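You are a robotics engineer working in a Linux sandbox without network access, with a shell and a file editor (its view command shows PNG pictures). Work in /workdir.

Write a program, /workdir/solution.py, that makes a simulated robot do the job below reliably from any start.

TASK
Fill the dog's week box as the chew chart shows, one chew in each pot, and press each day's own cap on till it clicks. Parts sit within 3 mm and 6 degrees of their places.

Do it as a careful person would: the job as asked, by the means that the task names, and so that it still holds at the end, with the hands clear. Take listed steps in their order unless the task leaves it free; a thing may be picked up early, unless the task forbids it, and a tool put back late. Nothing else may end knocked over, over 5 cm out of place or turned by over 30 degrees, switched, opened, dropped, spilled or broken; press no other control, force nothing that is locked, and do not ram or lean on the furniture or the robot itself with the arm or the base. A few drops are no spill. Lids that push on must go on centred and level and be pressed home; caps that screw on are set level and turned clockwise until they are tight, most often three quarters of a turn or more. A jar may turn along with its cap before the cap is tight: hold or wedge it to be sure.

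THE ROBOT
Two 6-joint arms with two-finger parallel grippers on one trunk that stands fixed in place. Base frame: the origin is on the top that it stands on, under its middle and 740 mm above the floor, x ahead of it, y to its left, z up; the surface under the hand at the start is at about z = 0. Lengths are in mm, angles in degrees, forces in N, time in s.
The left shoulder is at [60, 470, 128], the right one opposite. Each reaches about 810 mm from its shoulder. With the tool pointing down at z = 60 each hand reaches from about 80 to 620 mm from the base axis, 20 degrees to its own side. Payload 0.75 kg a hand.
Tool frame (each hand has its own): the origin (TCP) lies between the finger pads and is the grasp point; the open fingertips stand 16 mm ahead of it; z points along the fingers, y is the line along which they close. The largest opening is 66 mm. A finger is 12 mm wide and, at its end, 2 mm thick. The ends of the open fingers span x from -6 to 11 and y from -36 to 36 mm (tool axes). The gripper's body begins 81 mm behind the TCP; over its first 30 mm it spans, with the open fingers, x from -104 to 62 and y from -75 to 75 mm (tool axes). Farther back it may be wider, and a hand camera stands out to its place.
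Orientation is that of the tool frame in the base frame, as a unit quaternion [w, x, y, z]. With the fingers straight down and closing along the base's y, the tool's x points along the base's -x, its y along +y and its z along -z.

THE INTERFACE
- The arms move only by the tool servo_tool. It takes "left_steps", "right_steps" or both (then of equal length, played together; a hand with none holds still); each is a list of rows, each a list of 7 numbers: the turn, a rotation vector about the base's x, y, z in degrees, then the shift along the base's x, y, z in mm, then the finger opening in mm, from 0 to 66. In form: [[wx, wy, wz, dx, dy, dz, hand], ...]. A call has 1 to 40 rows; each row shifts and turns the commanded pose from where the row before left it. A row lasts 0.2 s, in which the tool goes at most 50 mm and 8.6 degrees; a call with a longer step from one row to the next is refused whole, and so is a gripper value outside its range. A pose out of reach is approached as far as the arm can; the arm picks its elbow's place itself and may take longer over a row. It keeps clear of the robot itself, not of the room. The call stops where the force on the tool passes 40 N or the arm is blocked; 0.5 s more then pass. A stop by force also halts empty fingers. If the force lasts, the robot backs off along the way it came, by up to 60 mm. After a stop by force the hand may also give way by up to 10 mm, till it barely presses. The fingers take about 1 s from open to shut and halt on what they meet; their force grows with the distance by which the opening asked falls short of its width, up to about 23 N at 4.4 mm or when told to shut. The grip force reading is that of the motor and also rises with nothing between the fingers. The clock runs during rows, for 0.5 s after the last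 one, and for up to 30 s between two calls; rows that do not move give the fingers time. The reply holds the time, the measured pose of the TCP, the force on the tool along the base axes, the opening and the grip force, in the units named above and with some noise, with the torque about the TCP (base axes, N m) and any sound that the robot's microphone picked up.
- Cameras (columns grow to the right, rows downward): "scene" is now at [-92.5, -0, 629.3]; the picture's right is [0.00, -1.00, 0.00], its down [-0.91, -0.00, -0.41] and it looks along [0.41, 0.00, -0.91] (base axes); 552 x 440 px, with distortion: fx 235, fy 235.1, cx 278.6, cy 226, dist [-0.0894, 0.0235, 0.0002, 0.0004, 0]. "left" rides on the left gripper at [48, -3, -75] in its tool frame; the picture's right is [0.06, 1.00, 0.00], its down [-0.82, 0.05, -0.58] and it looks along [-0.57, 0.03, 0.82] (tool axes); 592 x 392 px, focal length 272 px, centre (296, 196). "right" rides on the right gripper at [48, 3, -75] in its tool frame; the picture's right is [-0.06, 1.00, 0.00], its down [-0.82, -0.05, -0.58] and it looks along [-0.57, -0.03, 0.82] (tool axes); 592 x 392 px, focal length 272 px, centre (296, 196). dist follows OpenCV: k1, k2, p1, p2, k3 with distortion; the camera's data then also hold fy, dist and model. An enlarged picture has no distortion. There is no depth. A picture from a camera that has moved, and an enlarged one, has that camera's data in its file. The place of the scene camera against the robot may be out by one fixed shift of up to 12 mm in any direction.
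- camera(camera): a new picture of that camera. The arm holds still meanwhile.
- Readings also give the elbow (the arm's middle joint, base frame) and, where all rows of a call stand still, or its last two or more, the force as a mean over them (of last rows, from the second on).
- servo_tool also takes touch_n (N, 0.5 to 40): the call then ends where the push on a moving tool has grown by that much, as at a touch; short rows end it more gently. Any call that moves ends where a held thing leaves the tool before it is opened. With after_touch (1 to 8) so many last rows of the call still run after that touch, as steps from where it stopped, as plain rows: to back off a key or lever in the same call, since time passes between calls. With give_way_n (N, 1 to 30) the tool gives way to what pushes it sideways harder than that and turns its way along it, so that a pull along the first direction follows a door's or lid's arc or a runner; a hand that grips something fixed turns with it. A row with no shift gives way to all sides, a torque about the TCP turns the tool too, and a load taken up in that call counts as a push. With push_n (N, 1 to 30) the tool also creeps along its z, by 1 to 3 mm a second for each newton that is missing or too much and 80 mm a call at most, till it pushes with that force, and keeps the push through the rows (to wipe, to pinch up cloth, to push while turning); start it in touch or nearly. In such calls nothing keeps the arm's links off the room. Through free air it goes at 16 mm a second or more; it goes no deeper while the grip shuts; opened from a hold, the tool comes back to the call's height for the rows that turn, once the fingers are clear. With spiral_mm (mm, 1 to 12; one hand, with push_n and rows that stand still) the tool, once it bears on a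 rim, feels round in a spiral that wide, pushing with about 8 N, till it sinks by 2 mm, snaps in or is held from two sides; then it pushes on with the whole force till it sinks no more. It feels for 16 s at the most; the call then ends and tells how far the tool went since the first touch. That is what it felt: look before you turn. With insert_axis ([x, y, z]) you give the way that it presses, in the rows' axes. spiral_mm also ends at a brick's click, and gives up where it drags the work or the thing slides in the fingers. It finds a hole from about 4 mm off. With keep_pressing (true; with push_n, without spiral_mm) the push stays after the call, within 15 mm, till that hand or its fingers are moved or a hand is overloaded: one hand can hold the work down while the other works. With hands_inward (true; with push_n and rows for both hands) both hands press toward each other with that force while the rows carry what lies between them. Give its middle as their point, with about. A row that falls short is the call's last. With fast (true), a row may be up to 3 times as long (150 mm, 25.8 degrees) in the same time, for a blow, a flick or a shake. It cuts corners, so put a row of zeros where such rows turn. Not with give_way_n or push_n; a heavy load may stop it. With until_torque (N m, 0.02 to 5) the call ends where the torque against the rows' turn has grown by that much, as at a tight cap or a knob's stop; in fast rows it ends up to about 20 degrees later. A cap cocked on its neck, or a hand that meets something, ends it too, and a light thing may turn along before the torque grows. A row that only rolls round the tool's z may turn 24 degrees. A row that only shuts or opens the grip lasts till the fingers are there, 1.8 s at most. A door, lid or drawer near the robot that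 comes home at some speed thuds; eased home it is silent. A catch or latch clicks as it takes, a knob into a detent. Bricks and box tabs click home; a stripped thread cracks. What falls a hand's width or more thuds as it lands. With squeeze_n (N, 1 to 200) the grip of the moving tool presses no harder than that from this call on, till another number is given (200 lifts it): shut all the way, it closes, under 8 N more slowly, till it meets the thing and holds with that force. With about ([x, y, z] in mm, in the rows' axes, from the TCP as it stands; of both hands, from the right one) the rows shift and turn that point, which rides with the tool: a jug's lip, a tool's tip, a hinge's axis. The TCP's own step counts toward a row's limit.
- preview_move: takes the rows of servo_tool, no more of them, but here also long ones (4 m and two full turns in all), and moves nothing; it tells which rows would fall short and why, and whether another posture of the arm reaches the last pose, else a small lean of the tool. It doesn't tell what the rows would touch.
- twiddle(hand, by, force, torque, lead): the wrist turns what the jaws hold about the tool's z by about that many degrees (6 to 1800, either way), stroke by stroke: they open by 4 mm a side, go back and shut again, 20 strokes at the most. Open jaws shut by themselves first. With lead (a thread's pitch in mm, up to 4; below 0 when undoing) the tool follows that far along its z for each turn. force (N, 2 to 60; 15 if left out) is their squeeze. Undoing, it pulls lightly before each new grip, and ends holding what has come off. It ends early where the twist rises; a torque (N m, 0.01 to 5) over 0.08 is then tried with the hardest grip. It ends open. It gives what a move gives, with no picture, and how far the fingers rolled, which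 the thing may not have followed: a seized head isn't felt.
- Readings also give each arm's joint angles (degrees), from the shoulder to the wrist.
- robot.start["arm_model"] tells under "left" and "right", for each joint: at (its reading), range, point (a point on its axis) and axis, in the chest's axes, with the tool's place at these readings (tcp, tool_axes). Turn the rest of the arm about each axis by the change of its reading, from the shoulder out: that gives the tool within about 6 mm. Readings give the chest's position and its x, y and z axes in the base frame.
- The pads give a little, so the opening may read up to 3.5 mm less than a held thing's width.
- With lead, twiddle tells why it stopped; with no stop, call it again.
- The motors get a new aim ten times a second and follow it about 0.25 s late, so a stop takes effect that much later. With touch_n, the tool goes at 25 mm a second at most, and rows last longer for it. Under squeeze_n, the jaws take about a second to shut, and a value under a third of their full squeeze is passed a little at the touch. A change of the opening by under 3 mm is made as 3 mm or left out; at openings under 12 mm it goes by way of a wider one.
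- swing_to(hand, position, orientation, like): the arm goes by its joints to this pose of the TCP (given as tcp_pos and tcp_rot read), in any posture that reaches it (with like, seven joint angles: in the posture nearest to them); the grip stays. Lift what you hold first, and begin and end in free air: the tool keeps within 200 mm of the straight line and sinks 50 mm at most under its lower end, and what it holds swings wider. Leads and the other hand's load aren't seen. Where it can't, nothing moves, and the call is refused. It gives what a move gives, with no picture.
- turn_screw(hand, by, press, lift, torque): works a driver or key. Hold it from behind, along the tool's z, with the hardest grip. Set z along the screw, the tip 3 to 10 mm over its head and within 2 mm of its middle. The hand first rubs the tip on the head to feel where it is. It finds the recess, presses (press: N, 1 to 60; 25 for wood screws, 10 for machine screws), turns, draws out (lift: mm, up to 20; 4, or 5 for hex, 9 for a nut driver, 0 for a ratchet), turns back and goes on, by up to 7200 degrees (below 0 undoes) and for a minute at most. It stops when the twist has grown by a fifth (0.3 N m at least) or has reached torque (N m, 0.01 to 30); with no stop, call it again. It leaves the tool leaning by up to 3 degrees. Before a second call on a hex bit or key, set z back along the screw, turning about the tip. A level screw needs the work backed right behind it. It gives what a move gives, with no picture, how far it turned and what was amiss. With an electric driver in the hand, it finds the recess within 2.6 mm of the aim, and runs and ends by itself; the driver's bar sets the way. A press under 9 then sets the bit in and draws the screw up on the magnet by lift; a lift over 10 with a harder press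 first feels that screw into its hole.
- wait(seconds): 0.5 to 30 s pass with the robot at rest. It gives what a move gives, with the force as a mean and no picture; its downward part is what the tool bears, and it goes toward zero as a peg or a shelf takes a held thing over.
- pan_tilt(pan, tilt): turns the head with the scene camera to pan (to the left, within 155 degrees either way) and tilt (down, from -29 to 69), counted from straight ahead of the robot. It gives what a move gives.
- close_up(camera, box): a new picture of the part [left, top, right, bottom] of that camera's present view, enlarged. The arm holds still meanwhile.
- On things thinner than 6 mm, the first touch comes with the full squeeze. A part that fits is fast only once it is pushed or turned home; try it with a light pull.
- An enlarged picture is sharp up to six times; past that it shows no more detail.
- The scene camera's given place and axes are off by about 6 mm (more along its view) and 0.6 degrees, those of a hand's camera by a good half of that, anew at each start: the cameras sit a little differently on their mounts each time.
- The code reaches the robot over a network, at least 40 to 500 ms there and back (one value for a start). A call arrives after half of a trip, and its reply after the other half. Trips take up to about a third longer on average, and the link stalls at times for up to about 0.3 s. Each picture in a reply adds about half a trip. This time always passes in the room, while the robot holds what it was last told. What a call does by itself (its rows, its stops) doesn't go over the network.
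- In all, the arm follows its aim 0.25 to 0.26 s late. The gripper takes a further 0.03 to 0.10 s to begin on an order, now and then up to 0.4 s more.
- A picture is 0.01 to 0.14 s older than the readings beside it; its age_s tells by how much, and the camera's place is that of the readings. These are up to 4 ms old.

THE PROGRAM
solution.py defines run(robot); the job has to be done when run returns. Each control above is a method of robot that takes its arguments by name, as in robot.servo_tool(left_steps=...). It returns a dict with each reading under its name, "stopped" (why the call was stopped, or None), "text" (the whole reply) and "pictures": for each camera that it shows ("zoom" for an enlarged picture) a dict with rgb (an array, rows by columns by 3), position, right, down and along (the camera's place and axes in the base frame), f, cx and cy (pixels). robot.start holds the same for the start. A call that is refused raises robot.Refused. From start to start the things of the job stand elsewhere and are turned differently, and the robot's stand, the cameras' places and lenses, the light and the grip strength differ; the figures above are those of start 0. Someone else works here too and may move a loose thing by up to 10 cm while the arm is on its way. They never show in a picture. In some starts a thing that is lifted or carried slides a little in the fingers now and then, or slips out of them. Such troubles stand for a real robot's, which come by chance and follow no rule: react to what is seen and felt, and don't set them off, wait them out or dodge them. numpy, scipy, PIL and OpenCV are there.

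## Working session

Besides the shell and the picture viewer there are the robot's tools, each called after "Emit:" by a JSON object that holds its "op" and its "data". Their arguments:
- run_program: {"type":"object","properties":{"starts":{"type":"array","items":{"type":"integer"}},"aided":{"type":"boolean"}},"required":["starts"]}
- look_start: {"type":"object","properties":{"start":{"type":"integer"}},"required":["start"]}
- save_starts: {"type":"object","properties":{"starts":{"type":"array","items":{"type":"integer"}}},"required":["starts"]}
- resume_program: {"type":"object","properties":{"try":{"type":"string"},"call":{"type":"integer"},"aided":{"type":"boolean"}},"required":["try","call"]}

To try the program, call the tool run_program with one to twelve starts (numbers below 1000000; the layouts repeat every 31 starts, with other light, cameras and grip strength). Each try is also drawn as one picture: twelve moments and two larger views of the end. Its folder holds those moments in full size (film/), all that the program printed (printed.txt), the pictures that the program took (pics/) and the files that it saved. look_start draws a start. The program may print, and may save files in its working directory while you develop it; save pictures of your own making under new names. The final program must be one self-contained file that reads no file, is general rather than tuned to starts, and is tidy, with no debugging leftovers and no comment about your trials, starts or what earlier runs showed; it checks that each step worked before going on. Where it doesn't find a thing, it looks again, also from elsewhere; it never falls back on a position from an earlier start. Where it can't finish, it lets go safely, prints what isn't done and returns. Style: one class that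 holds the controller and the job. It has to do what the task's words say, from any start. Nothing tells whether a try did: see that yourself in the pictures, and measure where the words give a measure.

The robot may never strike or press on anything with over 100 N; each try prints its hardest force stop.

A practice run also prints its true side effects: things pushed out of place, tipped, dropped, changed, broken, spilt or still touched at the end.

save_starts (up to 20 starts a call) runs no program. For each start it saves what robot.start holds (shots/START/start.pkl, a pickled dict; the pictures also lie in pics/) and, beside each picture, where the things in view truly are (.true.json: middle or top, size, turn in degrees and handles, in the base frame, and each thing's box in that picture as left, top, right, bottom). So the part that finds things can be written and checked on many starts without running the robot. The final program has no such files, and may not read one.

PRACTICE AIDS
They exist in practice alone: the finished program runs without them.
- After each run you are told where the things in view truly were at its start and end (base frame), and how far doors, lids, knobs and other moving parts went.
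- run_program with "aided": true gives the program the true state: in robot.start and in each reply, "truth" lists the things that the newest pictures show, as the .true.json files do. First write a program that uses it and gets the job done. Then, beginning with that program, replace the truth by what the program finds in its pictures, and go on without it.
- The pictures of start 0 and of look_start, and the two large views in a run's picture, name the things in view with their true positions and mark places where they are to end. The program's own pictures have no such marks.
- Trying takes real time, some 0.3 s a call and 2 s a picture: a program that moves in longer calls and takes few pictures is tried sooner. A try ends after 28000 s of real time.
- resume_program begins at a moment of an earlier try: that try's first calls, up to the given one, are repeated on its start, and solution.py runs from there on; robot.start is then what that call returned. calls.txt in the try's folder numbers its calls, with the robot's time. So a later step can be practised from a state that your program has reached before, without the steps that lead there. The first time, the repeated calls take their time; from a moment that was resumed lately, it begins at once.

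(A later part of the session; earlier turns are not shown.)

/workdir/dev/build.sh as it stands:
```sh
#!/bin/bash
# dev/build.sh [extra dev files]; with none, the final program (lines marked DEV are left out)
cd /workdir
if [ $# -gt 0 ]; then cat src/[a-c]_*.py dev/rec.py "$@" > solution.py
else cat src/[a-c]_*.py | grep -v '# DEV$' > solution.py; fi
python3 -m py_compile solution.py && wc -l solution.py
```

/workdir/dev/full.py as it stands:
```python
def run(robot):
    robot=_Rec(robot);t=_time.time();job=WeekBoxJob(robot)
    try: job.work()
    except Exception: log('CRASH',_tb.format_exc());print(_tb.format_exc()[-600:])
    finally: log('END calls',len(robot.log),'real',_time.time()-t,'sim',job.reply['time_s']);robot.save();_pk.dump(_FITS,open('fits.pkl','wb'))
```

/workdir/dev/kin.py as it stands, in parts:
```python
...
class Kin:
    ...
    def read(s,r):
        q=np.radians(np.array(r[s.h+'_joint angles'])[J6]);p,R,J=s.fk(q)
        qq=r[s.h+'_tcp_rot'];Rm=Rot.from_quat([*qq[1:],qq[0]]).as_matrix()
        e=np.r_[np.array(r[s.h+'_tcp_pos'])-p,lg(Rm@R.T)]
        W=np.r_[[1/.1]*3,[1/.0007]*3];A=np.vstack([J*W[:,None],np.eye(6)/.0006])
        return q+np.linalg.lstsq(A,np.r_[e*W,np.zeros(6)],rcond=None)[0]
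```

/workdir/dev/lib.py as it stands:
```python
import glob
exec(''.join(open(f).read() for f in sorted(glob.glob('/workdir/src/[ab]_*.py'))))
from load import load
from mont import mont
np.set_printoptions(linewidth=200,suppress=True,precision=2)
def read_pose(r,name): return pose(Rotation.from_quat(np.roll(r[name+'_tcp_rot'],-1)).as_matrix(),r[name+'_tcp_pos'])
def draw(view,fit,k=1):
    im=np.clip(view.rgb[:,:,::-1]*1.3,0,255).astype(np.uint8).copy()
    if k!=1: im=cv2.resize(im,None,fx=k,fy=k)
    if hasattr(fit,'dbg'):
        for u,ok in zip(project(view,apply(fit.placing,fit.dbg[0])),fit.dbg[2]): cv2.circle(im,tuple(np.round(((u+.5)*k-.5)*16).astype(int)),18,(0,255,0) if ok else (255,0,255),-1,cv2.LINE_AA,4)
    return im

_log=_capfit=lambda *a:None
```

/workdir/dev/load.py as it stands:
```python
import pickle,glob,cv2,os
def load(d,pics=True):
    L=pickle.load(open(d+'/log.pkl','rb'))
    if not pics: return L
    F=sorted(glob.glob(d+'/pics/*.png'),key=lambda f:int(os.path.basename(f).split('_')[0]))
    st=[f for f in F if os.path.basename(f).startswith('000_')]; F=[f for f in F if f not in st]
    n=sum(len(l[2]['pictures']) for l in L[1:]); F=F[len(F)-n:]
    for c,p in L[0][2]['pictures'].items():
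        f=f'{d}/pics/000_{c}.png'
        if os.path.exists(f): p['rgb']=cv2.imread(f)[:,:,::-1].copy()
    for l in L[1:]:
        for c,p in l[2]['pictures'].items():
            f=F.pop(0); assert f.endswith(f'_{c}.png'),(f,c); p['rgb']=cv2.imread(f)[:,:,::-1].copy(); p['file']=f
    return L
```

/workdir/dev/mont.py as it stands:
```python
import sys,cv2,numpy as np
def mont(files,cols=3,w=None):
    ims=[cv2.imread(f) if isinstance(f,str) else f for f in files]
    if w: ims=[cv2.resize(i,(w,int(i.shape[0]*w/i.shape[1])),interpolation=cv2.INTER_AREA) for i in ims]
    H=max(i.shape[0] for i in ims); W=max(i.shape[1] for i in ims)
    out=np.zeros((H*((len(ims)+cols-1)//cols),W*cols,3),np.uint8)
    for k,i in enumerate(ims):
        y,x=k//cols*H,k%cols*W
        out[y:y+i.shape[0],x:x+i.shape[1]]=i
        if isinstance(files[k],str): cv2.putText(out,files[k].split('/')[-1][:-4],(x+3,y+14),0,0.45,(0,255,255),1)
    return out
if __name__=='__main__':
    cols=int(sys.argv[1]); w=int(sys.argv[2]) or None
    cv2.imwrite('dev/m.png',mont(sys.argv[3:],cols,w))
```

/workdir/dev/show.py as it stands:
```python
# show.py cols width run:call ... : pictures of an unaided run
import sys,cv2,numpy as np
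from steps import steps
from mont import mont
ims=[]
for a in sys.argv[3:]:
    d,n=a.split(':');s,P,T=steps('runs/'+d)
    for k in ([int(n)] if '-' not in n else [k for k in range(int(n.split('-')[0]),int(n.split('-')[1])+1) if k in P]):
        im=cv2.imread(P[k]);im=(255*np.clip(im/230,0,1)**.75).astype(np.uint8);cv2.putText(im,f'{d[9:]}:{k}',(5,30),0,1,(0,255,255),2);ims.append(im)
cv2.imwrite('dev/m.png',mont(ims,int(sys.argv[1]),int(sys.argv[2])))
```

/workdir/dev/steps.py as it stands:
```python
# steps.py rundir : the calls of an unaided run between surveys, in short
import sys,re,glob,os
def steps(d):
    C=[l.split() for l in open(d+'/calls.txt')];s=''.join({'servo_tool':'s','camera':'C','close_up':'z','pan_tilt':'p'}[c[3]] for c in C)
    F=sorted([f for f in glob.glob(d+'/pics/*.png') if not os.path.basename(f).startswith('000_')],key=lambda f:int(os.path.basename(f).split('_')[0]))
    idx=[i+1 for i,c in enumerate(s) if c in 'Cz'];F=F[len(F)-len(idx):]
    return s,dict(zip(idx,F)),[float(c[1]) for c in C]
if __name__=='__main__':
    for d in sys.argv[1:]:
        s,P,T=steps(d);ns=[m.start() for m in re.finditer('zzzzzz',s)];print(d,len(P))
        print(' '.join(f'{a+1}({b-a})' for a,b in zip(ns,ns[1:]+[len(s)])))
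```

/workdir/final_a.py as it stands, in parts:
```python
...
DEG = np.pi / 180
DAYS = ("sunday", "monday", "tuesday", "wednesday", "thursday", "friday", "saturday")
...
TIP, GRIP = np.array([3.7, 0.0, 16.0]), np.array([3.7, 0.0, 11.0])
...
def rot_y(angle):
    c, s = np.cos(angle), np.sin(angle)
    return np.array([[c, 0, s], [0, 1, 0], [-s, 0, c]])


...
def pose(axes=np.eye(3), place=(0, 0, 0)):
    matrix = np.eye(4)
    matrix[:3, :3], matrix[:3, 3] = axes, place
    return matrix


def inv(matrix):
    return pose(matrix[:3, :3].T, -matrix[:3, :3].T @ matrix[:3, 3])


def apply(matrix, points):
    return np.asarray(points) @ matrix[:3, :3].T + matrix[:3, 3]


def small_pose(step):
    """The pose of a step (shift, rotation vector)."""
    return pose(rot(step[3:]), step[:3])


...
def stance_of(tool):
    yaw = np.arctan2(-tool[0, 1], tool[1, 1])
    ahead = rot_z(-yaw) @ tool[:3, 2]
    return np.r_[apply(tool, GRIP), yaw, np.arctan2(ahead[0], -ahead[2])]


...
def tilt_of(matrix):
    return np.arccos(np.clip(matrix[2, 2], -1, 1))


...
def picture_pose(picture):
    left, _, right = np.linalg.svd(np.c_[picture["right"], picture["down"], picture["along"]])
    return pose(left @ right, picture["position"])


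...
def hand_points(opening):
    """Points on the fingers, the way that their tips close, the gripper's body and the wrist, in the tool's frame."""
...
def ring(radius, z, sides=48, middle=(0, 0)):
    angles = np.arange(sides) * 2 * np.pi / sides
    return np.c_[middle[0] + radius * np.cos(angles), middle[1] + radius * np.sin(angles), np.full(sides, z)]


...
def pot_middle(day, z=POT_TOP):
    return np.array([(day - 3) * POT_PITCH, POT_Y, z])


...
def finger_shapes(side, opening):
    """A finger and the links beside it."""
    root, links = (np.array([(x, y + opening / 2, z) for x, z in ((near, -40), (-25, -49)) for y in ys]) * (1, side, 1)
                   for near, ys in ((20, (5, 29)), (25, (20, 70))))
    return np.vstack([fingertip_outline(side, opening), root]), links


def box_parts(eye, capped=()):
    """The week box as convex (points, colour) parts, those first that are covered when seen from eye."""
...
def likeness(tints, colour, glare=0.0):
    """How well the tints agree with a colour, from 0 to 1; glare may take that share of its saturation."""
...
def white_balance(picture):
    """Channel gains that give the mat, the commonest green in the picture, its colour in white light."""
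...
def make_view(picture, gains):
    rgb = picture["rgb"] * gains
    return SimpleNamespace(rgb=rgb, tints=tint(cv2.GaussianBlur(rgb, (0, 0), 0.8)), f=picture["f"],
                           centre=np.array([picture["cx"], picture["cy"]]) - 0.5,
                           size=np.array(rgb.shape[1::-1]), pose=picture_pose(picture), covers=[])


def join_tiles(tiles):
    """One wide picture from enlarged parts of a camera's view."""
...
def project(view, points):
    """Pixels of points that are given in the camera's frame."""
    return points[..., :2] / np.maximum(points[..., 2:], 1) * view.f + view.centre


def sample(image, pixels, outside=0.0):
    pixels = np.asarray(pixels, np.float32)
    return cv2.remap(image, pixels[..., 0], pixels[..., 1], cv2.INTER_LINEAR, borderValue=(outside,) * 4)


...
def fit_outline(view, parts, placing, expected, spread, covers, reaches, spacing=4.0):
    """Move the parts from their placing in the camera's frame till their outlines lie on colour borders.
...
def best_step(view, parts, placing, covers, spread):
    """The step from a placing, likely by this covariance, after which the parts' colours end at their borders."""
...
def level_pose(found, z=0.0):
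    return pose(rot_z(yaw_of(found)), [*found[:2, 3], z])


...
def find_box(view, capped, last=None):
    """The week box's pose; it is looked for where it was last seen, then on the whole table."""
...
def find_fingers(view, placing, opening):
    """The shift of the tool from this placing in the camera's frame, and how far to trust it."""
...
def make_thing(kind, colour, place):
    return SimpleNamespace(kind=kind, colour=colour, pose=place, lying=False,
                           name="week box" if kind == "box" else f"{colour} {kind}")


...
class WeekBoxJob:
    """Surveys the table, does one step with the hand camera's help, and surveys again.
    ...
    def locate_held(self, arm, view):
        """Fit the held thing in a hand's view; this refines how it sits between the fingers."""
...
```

View /workdir/dev/m.png

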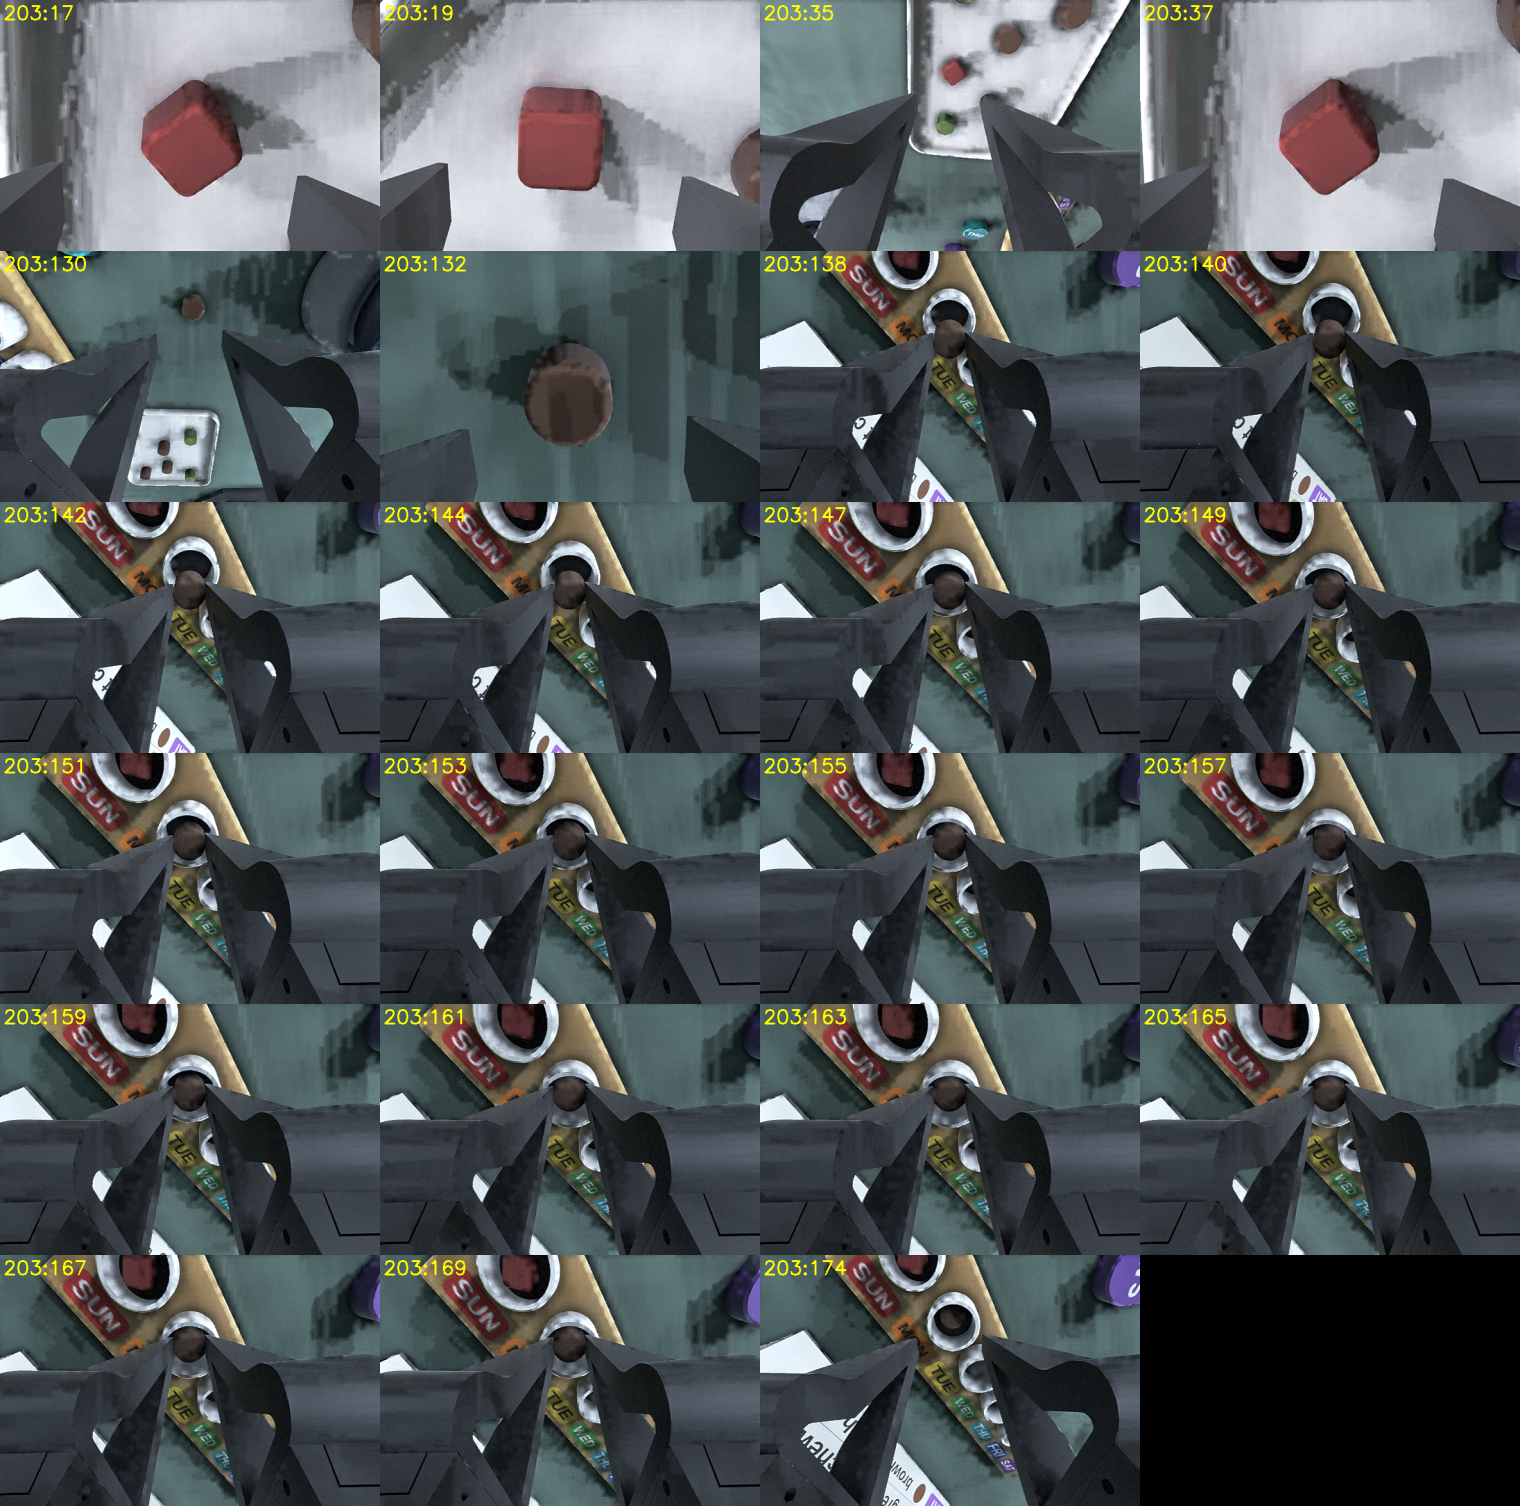

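```bash
cd /workdir && cat > dev/boxes.py <<'E'
# boxes.py rundir : the box's pose at each survey of an unaided run
import sys,re,json
from lib import *
from steps import steps
def pic(f):
    p=json.load(open(f[:-4]+'.json'));p['rgb']=cv2.imread(f)[:,:,::-1].copy();return p
if __name__=='__main__':
  for d in sys.argv[1:]:
    s,P,T=steps(d);last=None;out=[];capped=set()
    for m in re.finditer('zzzzzz',s):
        a=m.start()+1;p=join_tiles([pic(P[a+k]) for k in range(6)]);v=make_view(p,white_balance(p))
        if last is not None:
            for day in range(7):
                top=np.vstack([ring(r,44,16,pot_middle(day)) for r in (12,16)])
                if likeness(sample(v.tints,project(v,apply(inv(v.pose)@last,top))[None])[0],DAYS[day]).mean()>.45: capped.add(day)
        b=find_box(v,capped,last)
        if last is not None and np.linalg.norm((b-last)[:2,3])>1.5: out.append(f'{a}:{(b-last)[:2,3].round()}')
        last=b
    print(d,*out)
E
python3 dev/boxes.py runs/023_start20{1,3,6,8}; python3 - <<'E'
import sys;sys.path.insert(0,'dev')
from boxes import *
s,P,T=steps('runs/023_start203')
j=lambda f:json.load(open(f[:-4]+'.json'))
for k in range(138,175):
    if k in P:
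        p=j(P[k]);M=picture_pose(p);mount=pose(np.c_[[-.06,1,0],[-.82,-.05,-.58],[-.57,-.03,.82]],(48,3,-75));print(k,apply(M@inv(mount),TIP).round(1))
E
```

```text
runs/023_start201
runs/023_start203 177:[-5. -5.]
runs/023_start206
runs/023_start208
138 [ 317.  -175.3   62.7]
140 [ 319.3 -172.9   53.3]
142 [ 318.7 -174.    53.3]
144 [ 318.1 -174.5   46.5]
147 [ 315.2 -175.6   38.2]
149 [ 313.8 -177.5   38.2]
151 [ 315.6 -176.4   38.7]
153 [ 314.7 -177.2   38.6]
155 [ 313.6 -179.2   39. ]
157 [ 313.8 -179.7   36.5]
159 [ 316.3 -178.2   36.5]
161 [ 313.7 -180.5   33.6]
163 [ 312.5 -181.3   34. ]
165 [ 310.5 -182.4   34.4]
167 [ 308.5 -183.3   34.5]
169 [ 306.5 -184.5   35. ]
174 [ 310.6 -180.8   61. ]
```

```bash
cd /workdir && python3 dev/show.py 4 380 023_start208:458-500 023_start208:516-519 && python3 - <<'E'
import sys;sys.path.insert(0,'dev')
from boxes import *
s,P,T=steps('runs/023_start208')
j=lambda f:json.load(open(f[:-4]+'.json'))
for k in range(458,505):
    if k in P:
        p=j(P[k]);M=picture_pose(p);mount=pose(np.c_[[-.06,1,0],[-.82,-.05,-.58],[-.57,-.03,.82]],(48,3,-75));print(k,apply(M@inv(mount),TIP).round(1),stance_of(M@inv(mount))[3:]/DEG)
E
```

```text
458 [313.4  70.5  82.6] [83.08 22.64]
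460 [314.8  69.5  62.3] [83.03 21.93]
463 [314.8  67.8  51.1] [83.07 21.3 ]
465 [315.3  69.4  51.9] [83.14 21.81]
467 [315.6  69.7  52.4] [83.12 21.91]
469 [315.4  70.2  53.3] [83.09 22.04]
471 [315.1  69.7  54. ] [83.15 21.88]
475 [314.4  70.7  44.7] [82.93 21.39]
479 [315.1  74.1  48.7] [82.99 22.41]
481 [314.5  69.6  46. ] [82.79 21.76]
485 [314.5  70.7  44.5] [82.7  21.45]
488 [315.5  72.9  50.3] [82.72 22.28]
490 [314.6  71.2  50.8] [82.82 21.78]
494 [314.2  70.7  45. ] [82.8  20.92]
497 [316.5  72.7  67.4] [83.   22.96]
499 [170.3 135.8  71.9] [76.14 26.47]
```

View /workdir/dev/m.png

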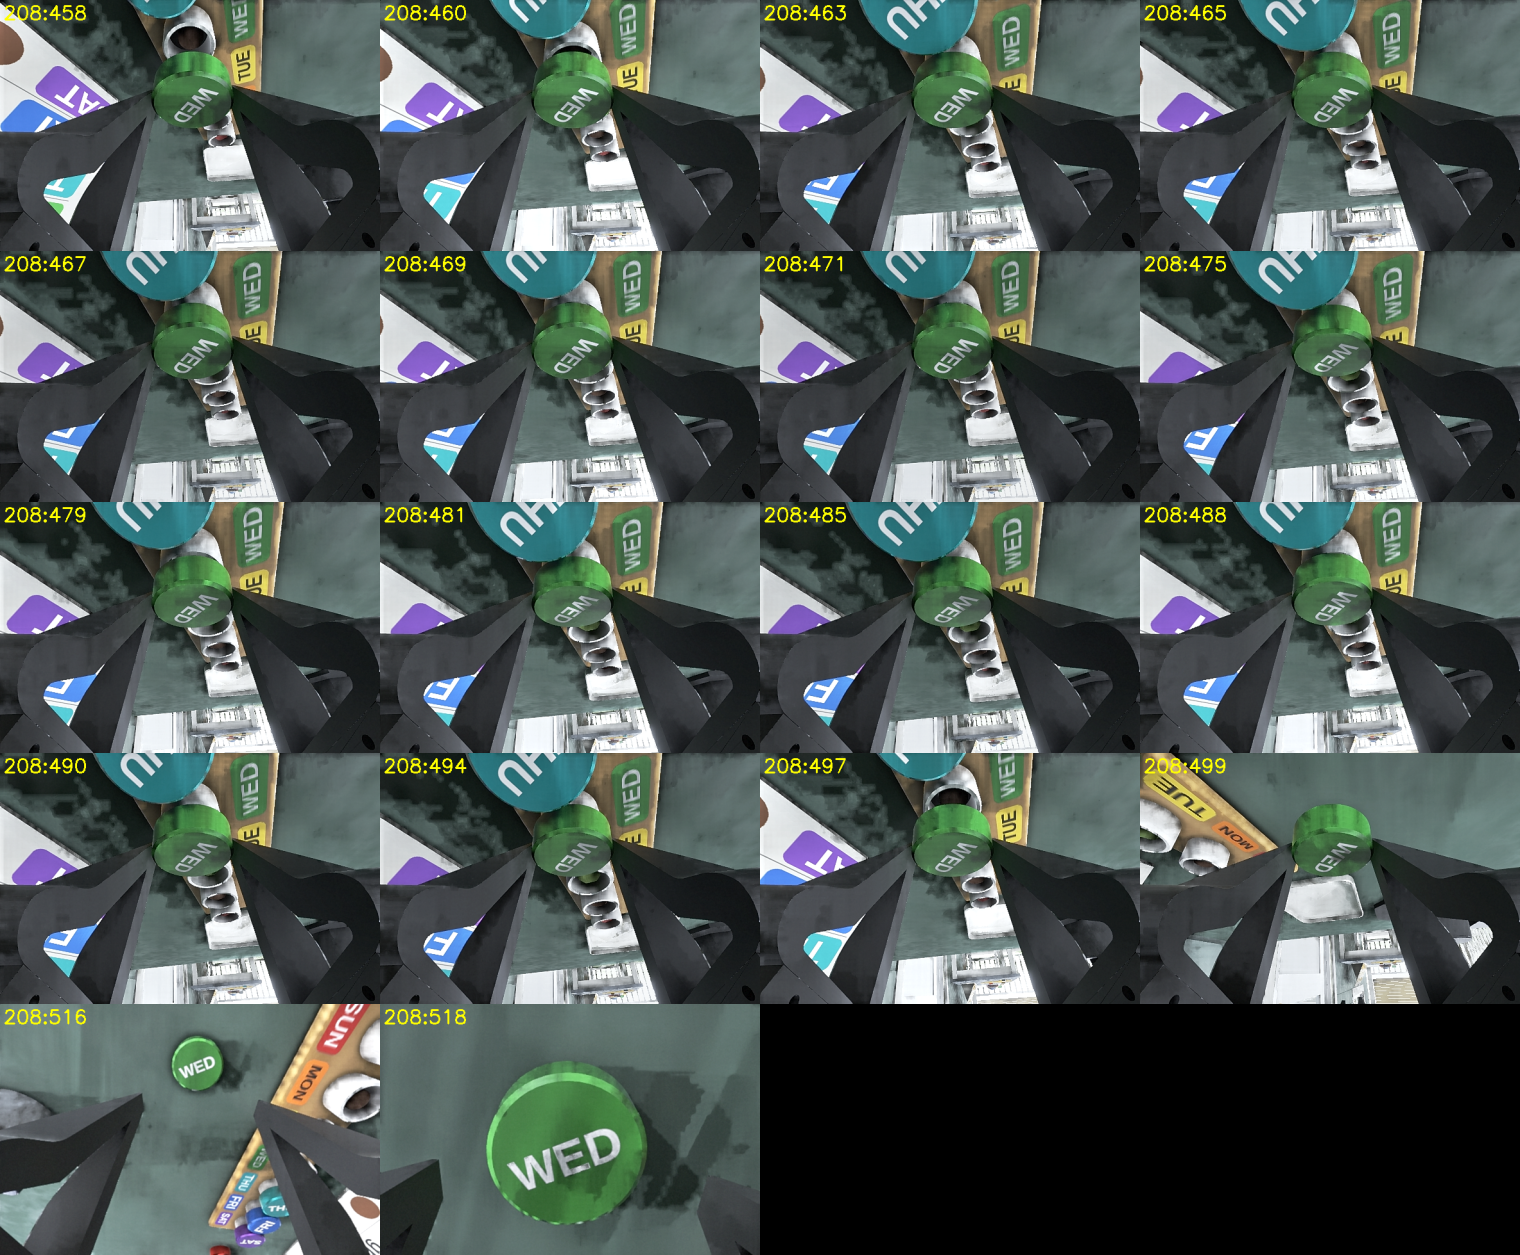

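```bash
cd /workdir; cat dev/rel.py; cat > dev/t_drag.py <<'E'
# replays the hand pictures of one chew drop of an unaided run and tells where the fingers are against the pot
import sys,re,json
from boxes import *
exec(open('src/c_job.py').read());_log=lambda *a:None
d,name,a,b,day=sys.argv[1],sys.argv[2],int(sys.argv[3]),int(sys.argv[4]),int(sys.argv[5]);s,P,T=steps(d)
g=white_balance(pic(f'{d}/pics/000_{name}.png'));sd=-1 if name=='right' else 1
given=pose(np.c_[[.06*sd,1,0],[-.82,.05*sd,-.58],[-.57,.03*sd,.82]],(48,-3*sd,-75));u,_,w=np.linalg.svd(given[:3,:3]);given[:3,:3]=u@w
v=make_view(pic(f'{d}/pics/000_{name}.png'),g);sh,t=find_fingers(v,inv(given),66);print(sh,t);mount=given@pose(place=-sh)
k0=[m.start()+1 for m in re.finditer('zzzzzz',s) if m.start()<a][-1];p=join_tiles([pic(P[k0+k]) for k in range(6)]);box=level_pose(find_box(make_view(p,white_balance(p)),set()))
last=None
for k in range(a,b+1):
    if k not in P: continue
    v=make_view(pic(P[k]),g);cov=[apply(inv(mount),x) for side in (-1,1) for x in finger_shapes(side,17)]+[apply(inv(mount),ring(11,z,12)+(3.7,0,0)) for z in (6,24)]
    pl=inv(v.pose)@box if last is None else inv(v.pose)@last;parts=box_parts(inv(pl)[:3,3]);S=np.diag(np.r_[10,10,8,3*DEG,3*DEG,4*DEG]**2)
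    if last is None: pl=pl@small_pose(best_step(v,parts,pl,cov,S))
    f=fit_outline(v,parts,pl,pl,S,cov,(10,6,4,3,3));last=v.pose@f.placing
    tool=inv(f.placing)@inv(mount);pts=apply(tool,hand_points(17)[:84])-pot_middle(day);r=np.hypot(pts[:,0],pts[:,1])
    gap=np.hypot(np.maximum(np.abs(r-16.5)-1.5,0),np.maximum(pts[:,2],0)).min()
    print(k,round(f.share,2),'tip',(apply(tool,TIP)-pot_middle(day)).round(1),'lean',round(stance_of(tool)[4]/DEG),'gap %.1f'%gap)
E
python3 dev/t_drag.py runs/023_start203 right 138 174 1
```

```text
# rel.py rundirs : for each chew release: lean, estimate at release and final offset, in the tool's level frame
import sys,re
from lib import *
rows=[]
for d in sys.argv[1:]:
    L=load(d,False)
    for line in open(d+'/dev.txt'):
        m=re.match(r'\[(\d+)\] at release \[(.*)\]',line)
        if not m: continue
        n=int(m[1]);est=np.array(m[2].split(),float)
        arm='left' if 'left_steps' in L[n][1] else 'right' if 'right_steps' in L[n][1] else None
        if arm is None: arm=L[n][1].get('camera')
        k=n
        while 'left_tcp_pos' not in L[k][2]: k-=1
        T0=read_pose(L[k][2],arm);w0=L[k][2][arm+'_gripper_width']
        yaw=np.arctan2(-T0[0,1],T0[1,1]);ahead=rot_z(-yaw)@T0[:3,2];lean=np.arctan2(ahead[0],-ahead[2])
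        T1=read_pose(L[n+1][2],arm);w1=L[n+1][2][arm+'_gripper_width']
        def truth(j):
            T=L[j][2].get('truth',[]);b=[t for t in T if t['name']=='week box']
            if not b: return None
            box=pose(rot_z(b[0]['yaw']*DEG),[*b[0]['centre'][:2],0])
            c=[t for t in T if t['name'].endswith('chew')]
            c=min(c,key=lambda t:np.hypot(*(np.array(t['centre'])-T0[:3,3])[:2])) if c else None
            if c is None: return None
            p=apply(inv(box),c['centre']);day=int(round(p[0]/46))+3
            return c,box,p-pot_middle(day,0),day
        j=n
        while L[j][0]!='camera': j-=1
        i=n+1
        while L[i][0]!='camera': i+=1
        a,b=truth(j),truth(i)
        if not a or not b: continue
        R=rot_z(-yaw)@b[1][:3,:3]
        rows.append((d[5:8]+d[14:],b[0]['name'][0],b[3],lean/DEG,a[0]['tilt'],*(R@est)[:2],est[2],*(R@a[2])[:2],*(R@b[2])[:2],w0,w1,*(rot_z(-yaw)@(T1-T0)[:3,3])))
rows.sort(key=lambda r:-np.hypot(*r[10:12]))
for r in rows[:22]: print('%s %s d%d lean %3.0f tilt %2d est %4.1f %4.1f z%4.1f | before %4.1f %4.1f | after %4.1f %4.1f | w %.1f %.1f | tcp %.1f %.1f %.1f'%r)
X=np.array([r[3:] for r in rows],float);K=np.array([r[1] for r in rows])
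for k in 'fjs':
    x=X[K==k];print(k,len(x),'est',x[:,2:4].mean(0),x[:,2:4].std(0),'before',x[:,5:7].mean(0),x[:,5:7].std(0),'after',x[:,7:9].mean(0),x[:,7:9].std(0),'after-est',(x[:,7:9]-x[:,2:4]).mean(0),(x[:,7:9]-x[:,2:4]).std(0),'tilt',np.percentile(x[:,1],[50,90,100]))
for lo,hi in((-40,-6),(-6,6),(6,16),(16,40)):
    x=X[(X[:,0]>lo)&(X[:,0]<=hi)]
    if len(x): print(lo,hi,len(x),'after-est',(x[:,7:9]-x[:,2:4]).mean(0),(x[:,7:9]-x[:,2:4]).std(0))
for lo,hi in((-1,1),(1,2),(2,3),(3,40)):
    x=X[(X[:,1]>lo)&(X[:,1]<=hi)]
    if len(x): print('tilt',lo,hi,len(x),'after-est',(x[:,7:9]-x[:,2:4]).mean(0),(x[:,7:9]-x[:,2:4]).std(0))
D=np.array([r[2] for r in rows])
for d in range(7):
    x=X[D==d];print('day',d,len(x),'after-est',(x[:,7:9]-x[:,2:4]).mean(0),(x[:,7:9]-x[:,2:4]).std(0),'est z',x[:,4].mean().round(1),'true z before-est',np.mean([r[-1] for r in rows if r[2]==d]).round(1))
[ 0.27 -4.31 -2.5 ] 0.4690124189844343
138 0.94 tip [ 0.9 -1.  28.1] lean 0 gap 28.0
140 0.93 tip [ 2.9 -3.5 18.5] lean 2 gap 18.5
142 0.93 tip [ 2.1 -2.3 18.5] lean 2 gap 18.6
144 0.9 tip [ 1.5 -1.5 11.8] lean 1 gap 12.0
147 0.89 tip [0.7 1.8 3.1] lean 0 gap 3.3
149 0.89 tip [-1.1  3.2  3.5] lean -1 gap 3.5
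151 0.89 tip [-0.   1.5  3.7] lean 0 gap 3.9
153 0.89 tip [-1.1  2.5  3.6] lean -1 gap 3.6
155 0.89 tip [-2.9  3.7  3.8] lean -1 gap 3.9
157 0.87 tip [-3.3  3.8  1.5] lean -2 gap 1.6
159 0.87 tip [-2.   1.   1.6] lean -1 gap 2.4
161 0.86 tip [-3.9  2.3 -1.2] lean -1 gap 0.3
163 0.86 tip [-3.9  2.3 -1.1] lean -2 gap 0.3
165 0.85 tip [-3.9  2.  -0.2] lean -2 gap 0.5
167 0.86 tip [-4.   2.1 -0. ] lean -3 gap 0.5
169 0.89 tip [-4.   2.   0.4] lean -3 gap 0.7
174 0.92 tip [-0.4 -3.3 26.5] lean 0 gap 26.4
```

```bash
cd /workdir && dev/build.sh dev/full.py
```

```text
1657 solution.py
```

Emit:
{"op": "run_program", "data": {"starts": [203,208], "aided": true}}

```text
start 203: the program ran to its end; ended at 1345 s after 690 calls; force stops 0; side effects: none; picture: runs/024_start203/film.png
truly, at the start (base frame, mm): week box middle [321.0, -88.0, 18.0], turned 96.0 degrees; flea chew middle [161.0, 230.0, 12.0], turned -94.0 degrees; joint chew middle [195.0, 199.0, 12.0], turned -69.0 degrees; skin chew middle [163.0, 285.0, 12.0], turned -44.0 degrees; joint chew middle [199.0, 255.0, 12.0], turned -19.0 degrees; joint chew middle [231.0, 174.0, 12.0], turned 6.0 degrees; skin chew middle [154.0, 175.0, 12.0], turned 31.0 degrees; joint chew middle [239.0, 274.0, 12.0], turned 56.0 degrees; sunday cap middle [362.0, -354.0, 8.0], turned 0.0 degrees; monday cap middle [440.0, -346.0, 8.0], turned -83.0 degrees; tuesday cap middle [88.0, -305.0, 8.0], turned -164.0 degrees; wednesday cap middle [275.0, -543.0, 8.0], turned 168.0 degrees; thursday cap middle [215.0, -58.0, 8.0], turned -20.0 degrees; friday cap middle [196.0, -373.0, 8.0], turned 118.0 degrees; saturday cap middle [185.0, -156.0, 8.0], turned -106.0 degrees; chew dish middle [197.0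, 227.0, 6.0], turned -94.0 degrees
truly, at the end (base frame, mm): week box middle [319.0, -87.0, 18.0], turned 96.0 degrees; joint chew middle [306.0, -89.0, 22.0], turned -17.0 degrees; skin chew middle [298.0, 3.0, 22.0], turned -71.0 degrees; joint chew middle [295.0, 50.0, 22.0], turned -30.0 degrees; joint chew middle [316.0, -180.0, 22.0], turned -61.0 degrees; skin chew middle [312.0, -134.0, 22.0], turned 6.0 degrees; joint chew middle [302.0, -43.0, 22.0], turned 0.0 degrees; sunday cap middle [321.0, -226.0, 36.0], turned 36.0 degrees; monday cap middle [316.0, -180.0, 36.0], turned 0.0 degrees; tuesday cap middle [311.0, -134.0, 36.0], turned -173.0 degrees; wednesday cap middle [307.0, -89.0, 36.0], turned -96.0 degrees; thursday cap middle [302.0, -43.0, 36.0], turned -16.0 degrees; friday cap middle [297.0, 3.0, 36.0], turned 153.0 degrees; saturday cap middle [293.0, 49.0, 36.0], turned -115.0 degrees; chew dish middle [197.0, 227.0, 6.0], turned -94.0 degrees
Trying again: the thursday cap is not where it was.
The week box is filled and closed.

start 208: the program ran to its end; ended at 1551 s after 745 calls; force stops 0; side effects: none; picture: runs/024_start208/film.png
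truly, at the start (base frame, mm): week box middle [300.0, 67.0, 18.0], turned -83.0 degrees; flea chew middle [224.0, 372.0, 12.0], turned -93.0 degrees; joint chew middle [259.0, 342.0, 12.0], turned -68.0 degrees; skin chew middle [225.0, 427.0, 12.0], turned -43.0 degrees; joint chew middle [261.0, 398.0, 12.0], turned -18.0 degrees; joint chew middle [294.0, 318.0, 12.0], turned 7.0 degrees; skin chew middle [218.0, 317.0, 12.0], turned 32.0 degrees; joint chew middle [301.0, 418.0, 12.0], turned 57.0 degrees; sunday cap middle [349.0, -215.0, 8.0], turned 81.0 degrees; monday cap middle [283.0, -324.0, 8.0], turned 5.0 degrees; tuesday cap middle [193.0, -424.0, 8.0], turned 160.0 degrees; wednesday cap middle [158.0, -225.0, 8.0], turned -38.0 degrees; thursday cap middle [266.0, -173.0, 8.0], turned -9.0 degrees; friday cap middle [77.0, -43.0, 8.0], turned 4.0 degrees; saturday cap middle [172.0, 1.0, 8.0], turned -157.0 degrees; chew chart middle [542.0, -15.0, 133.0], turned -77.0 degrees
truly, at the end (base frame, mm): week box middle [300.0, 66.0, 18.0], turned -83.0 degrees; sunday cap middle [296.0, 205.0, 36.0], turned 132.0 degrees; monday cap middle [301.0, 159.0, 36.0], turned 73.0 degrees; tuesday cap middle [306.0, 113.0, 36.0], turned -174.0 degrees; wednesday cap middle [312.0, 68.0, 36.0], turned 47.0 degrees; thursday cap middle [317.0, 22.0, 36.0], turned 27.0 degrees; friday cap middle [322.0, -24.0, 36.0], turned 87.0 degrees; saturday cap middle [328.0, -69.0, 36.0], turned -165.0 degrees; chew dish middle [259.0, 370.0, 6.0], turned -93.0 degrees
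Trying again: the tuesday cap is not where it was.
The week box is filled and closed.
```

```bash
cd /workdir && cp final_a.py solution.py && cat > dev/t_held.py <<'E'
import sys,re,json
from boxes import *
exec(open('src/c_job.py').read());_log=lambda *a:None
d,name,a,b,colour=sys.argv[1],sys.argv[2],int(sys.argv[3]),int(sys.argv[4]),sys.argv[5];s,P,T=steps(d)
g=white_balance(pic(f'{d}/pics/000_{name}.png'));sd=-1 if name=='right' else 1
given=pose(np.c_[[.06*sd,1,0],[-.82,.05*sd,-.58],[-.57,.03*sd,.82]],(48,-3*sd,-75));u,_,w=np.linalg.svd(given[:3,:3]);given[:3,:3]=u@w
v=make_view(pic(f'{d}/pics/000_{name}.png'),g);sh,t=find_fingers(v,inv(given),66);mount=given@pose(place=-sh)
arm=SimpleNamespace(mount=mount,held=make_thing('chew',colour,np.eye(4)),grasp=pose(rot_y(np.pi),GRIP+(0,0,13)))
job=WeekBoxJob.__new__(WeekBoxJob);ims=[]
for k in range(a,b+1):
    if k not in P: continue
    v=make_view(pic(P[k]),g);v.covers=[apply(inv(mount),x) for side in (-1,1) for x in finger_shapes(side,16)]
    ok=job.locate_held(arm,v);import lib;D=list(lib._DBG)
    print(k,ok,arm.grasp[:3,3].round(1),'tilt %.1f'%(tilt_of(rot_y(np.pi)@arm.grasp[:3,:3])/DEG),len(D[2]),D[2].mean().round(2))
    f=SimpleNamespace(placing=inv(mount)@arm.grasp,dbg=D);im=draw(v,f,4);x,y=((project(v,f.placing[:3,3])-(45,35))*4).astype(int);ims.append(im[y:y+360,x:x+360])
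cv2.imwrite('dev/m.png',mont(ims,4,300))
E
python3 dev/t_held.py runs/023_start203 right 138 169 joint
```

```text
138 True [ 4.3  0.  24.5] tilt 0.2 27 0.89
140 True [ 4.2  0.  24.7] tilt 0.3 29 0.93
142 True [ 4.2  0.  24.7] tilt 0.3 28 0.89
144 True [ 4.2  0.  24.8] tilt 0.3 28 0.96
147 True [ 4.   0.1 25.1] tilt 0.5 25 0.76
149 True [ 3.9  0.  25.1] tilt 0.6 27 0.74
151 True [ 3.9  0.1 25.2] tilt 0.7 27 0.89
153 True [ 4.   0.1 25.1] tilt 0.7 27 0.85
155 True [ 3.8  0.  25.3] tilt 0.8 27 0.74
157 True [ 1.8 -0.1 28.3] tilt 2.1 27 0.63
159 True [-0.5 -0.4 31.5] tilt 4.0 24 0.71
161 True [-0.4 -0.4 31.6] tilt 4.0 24 0.62
163 True [-2.1 -0.4 33.9] tilt 5.6 23 0.65
165 True [-2.2 -0.3 34. ] tilt 5.8 23 0.78
167 True [-2.3 -0.4 34.2] tilt 5.9 23 0.74
169 True [-2.3 -0.3 34.2] tilt 5.9 23 0.61
```

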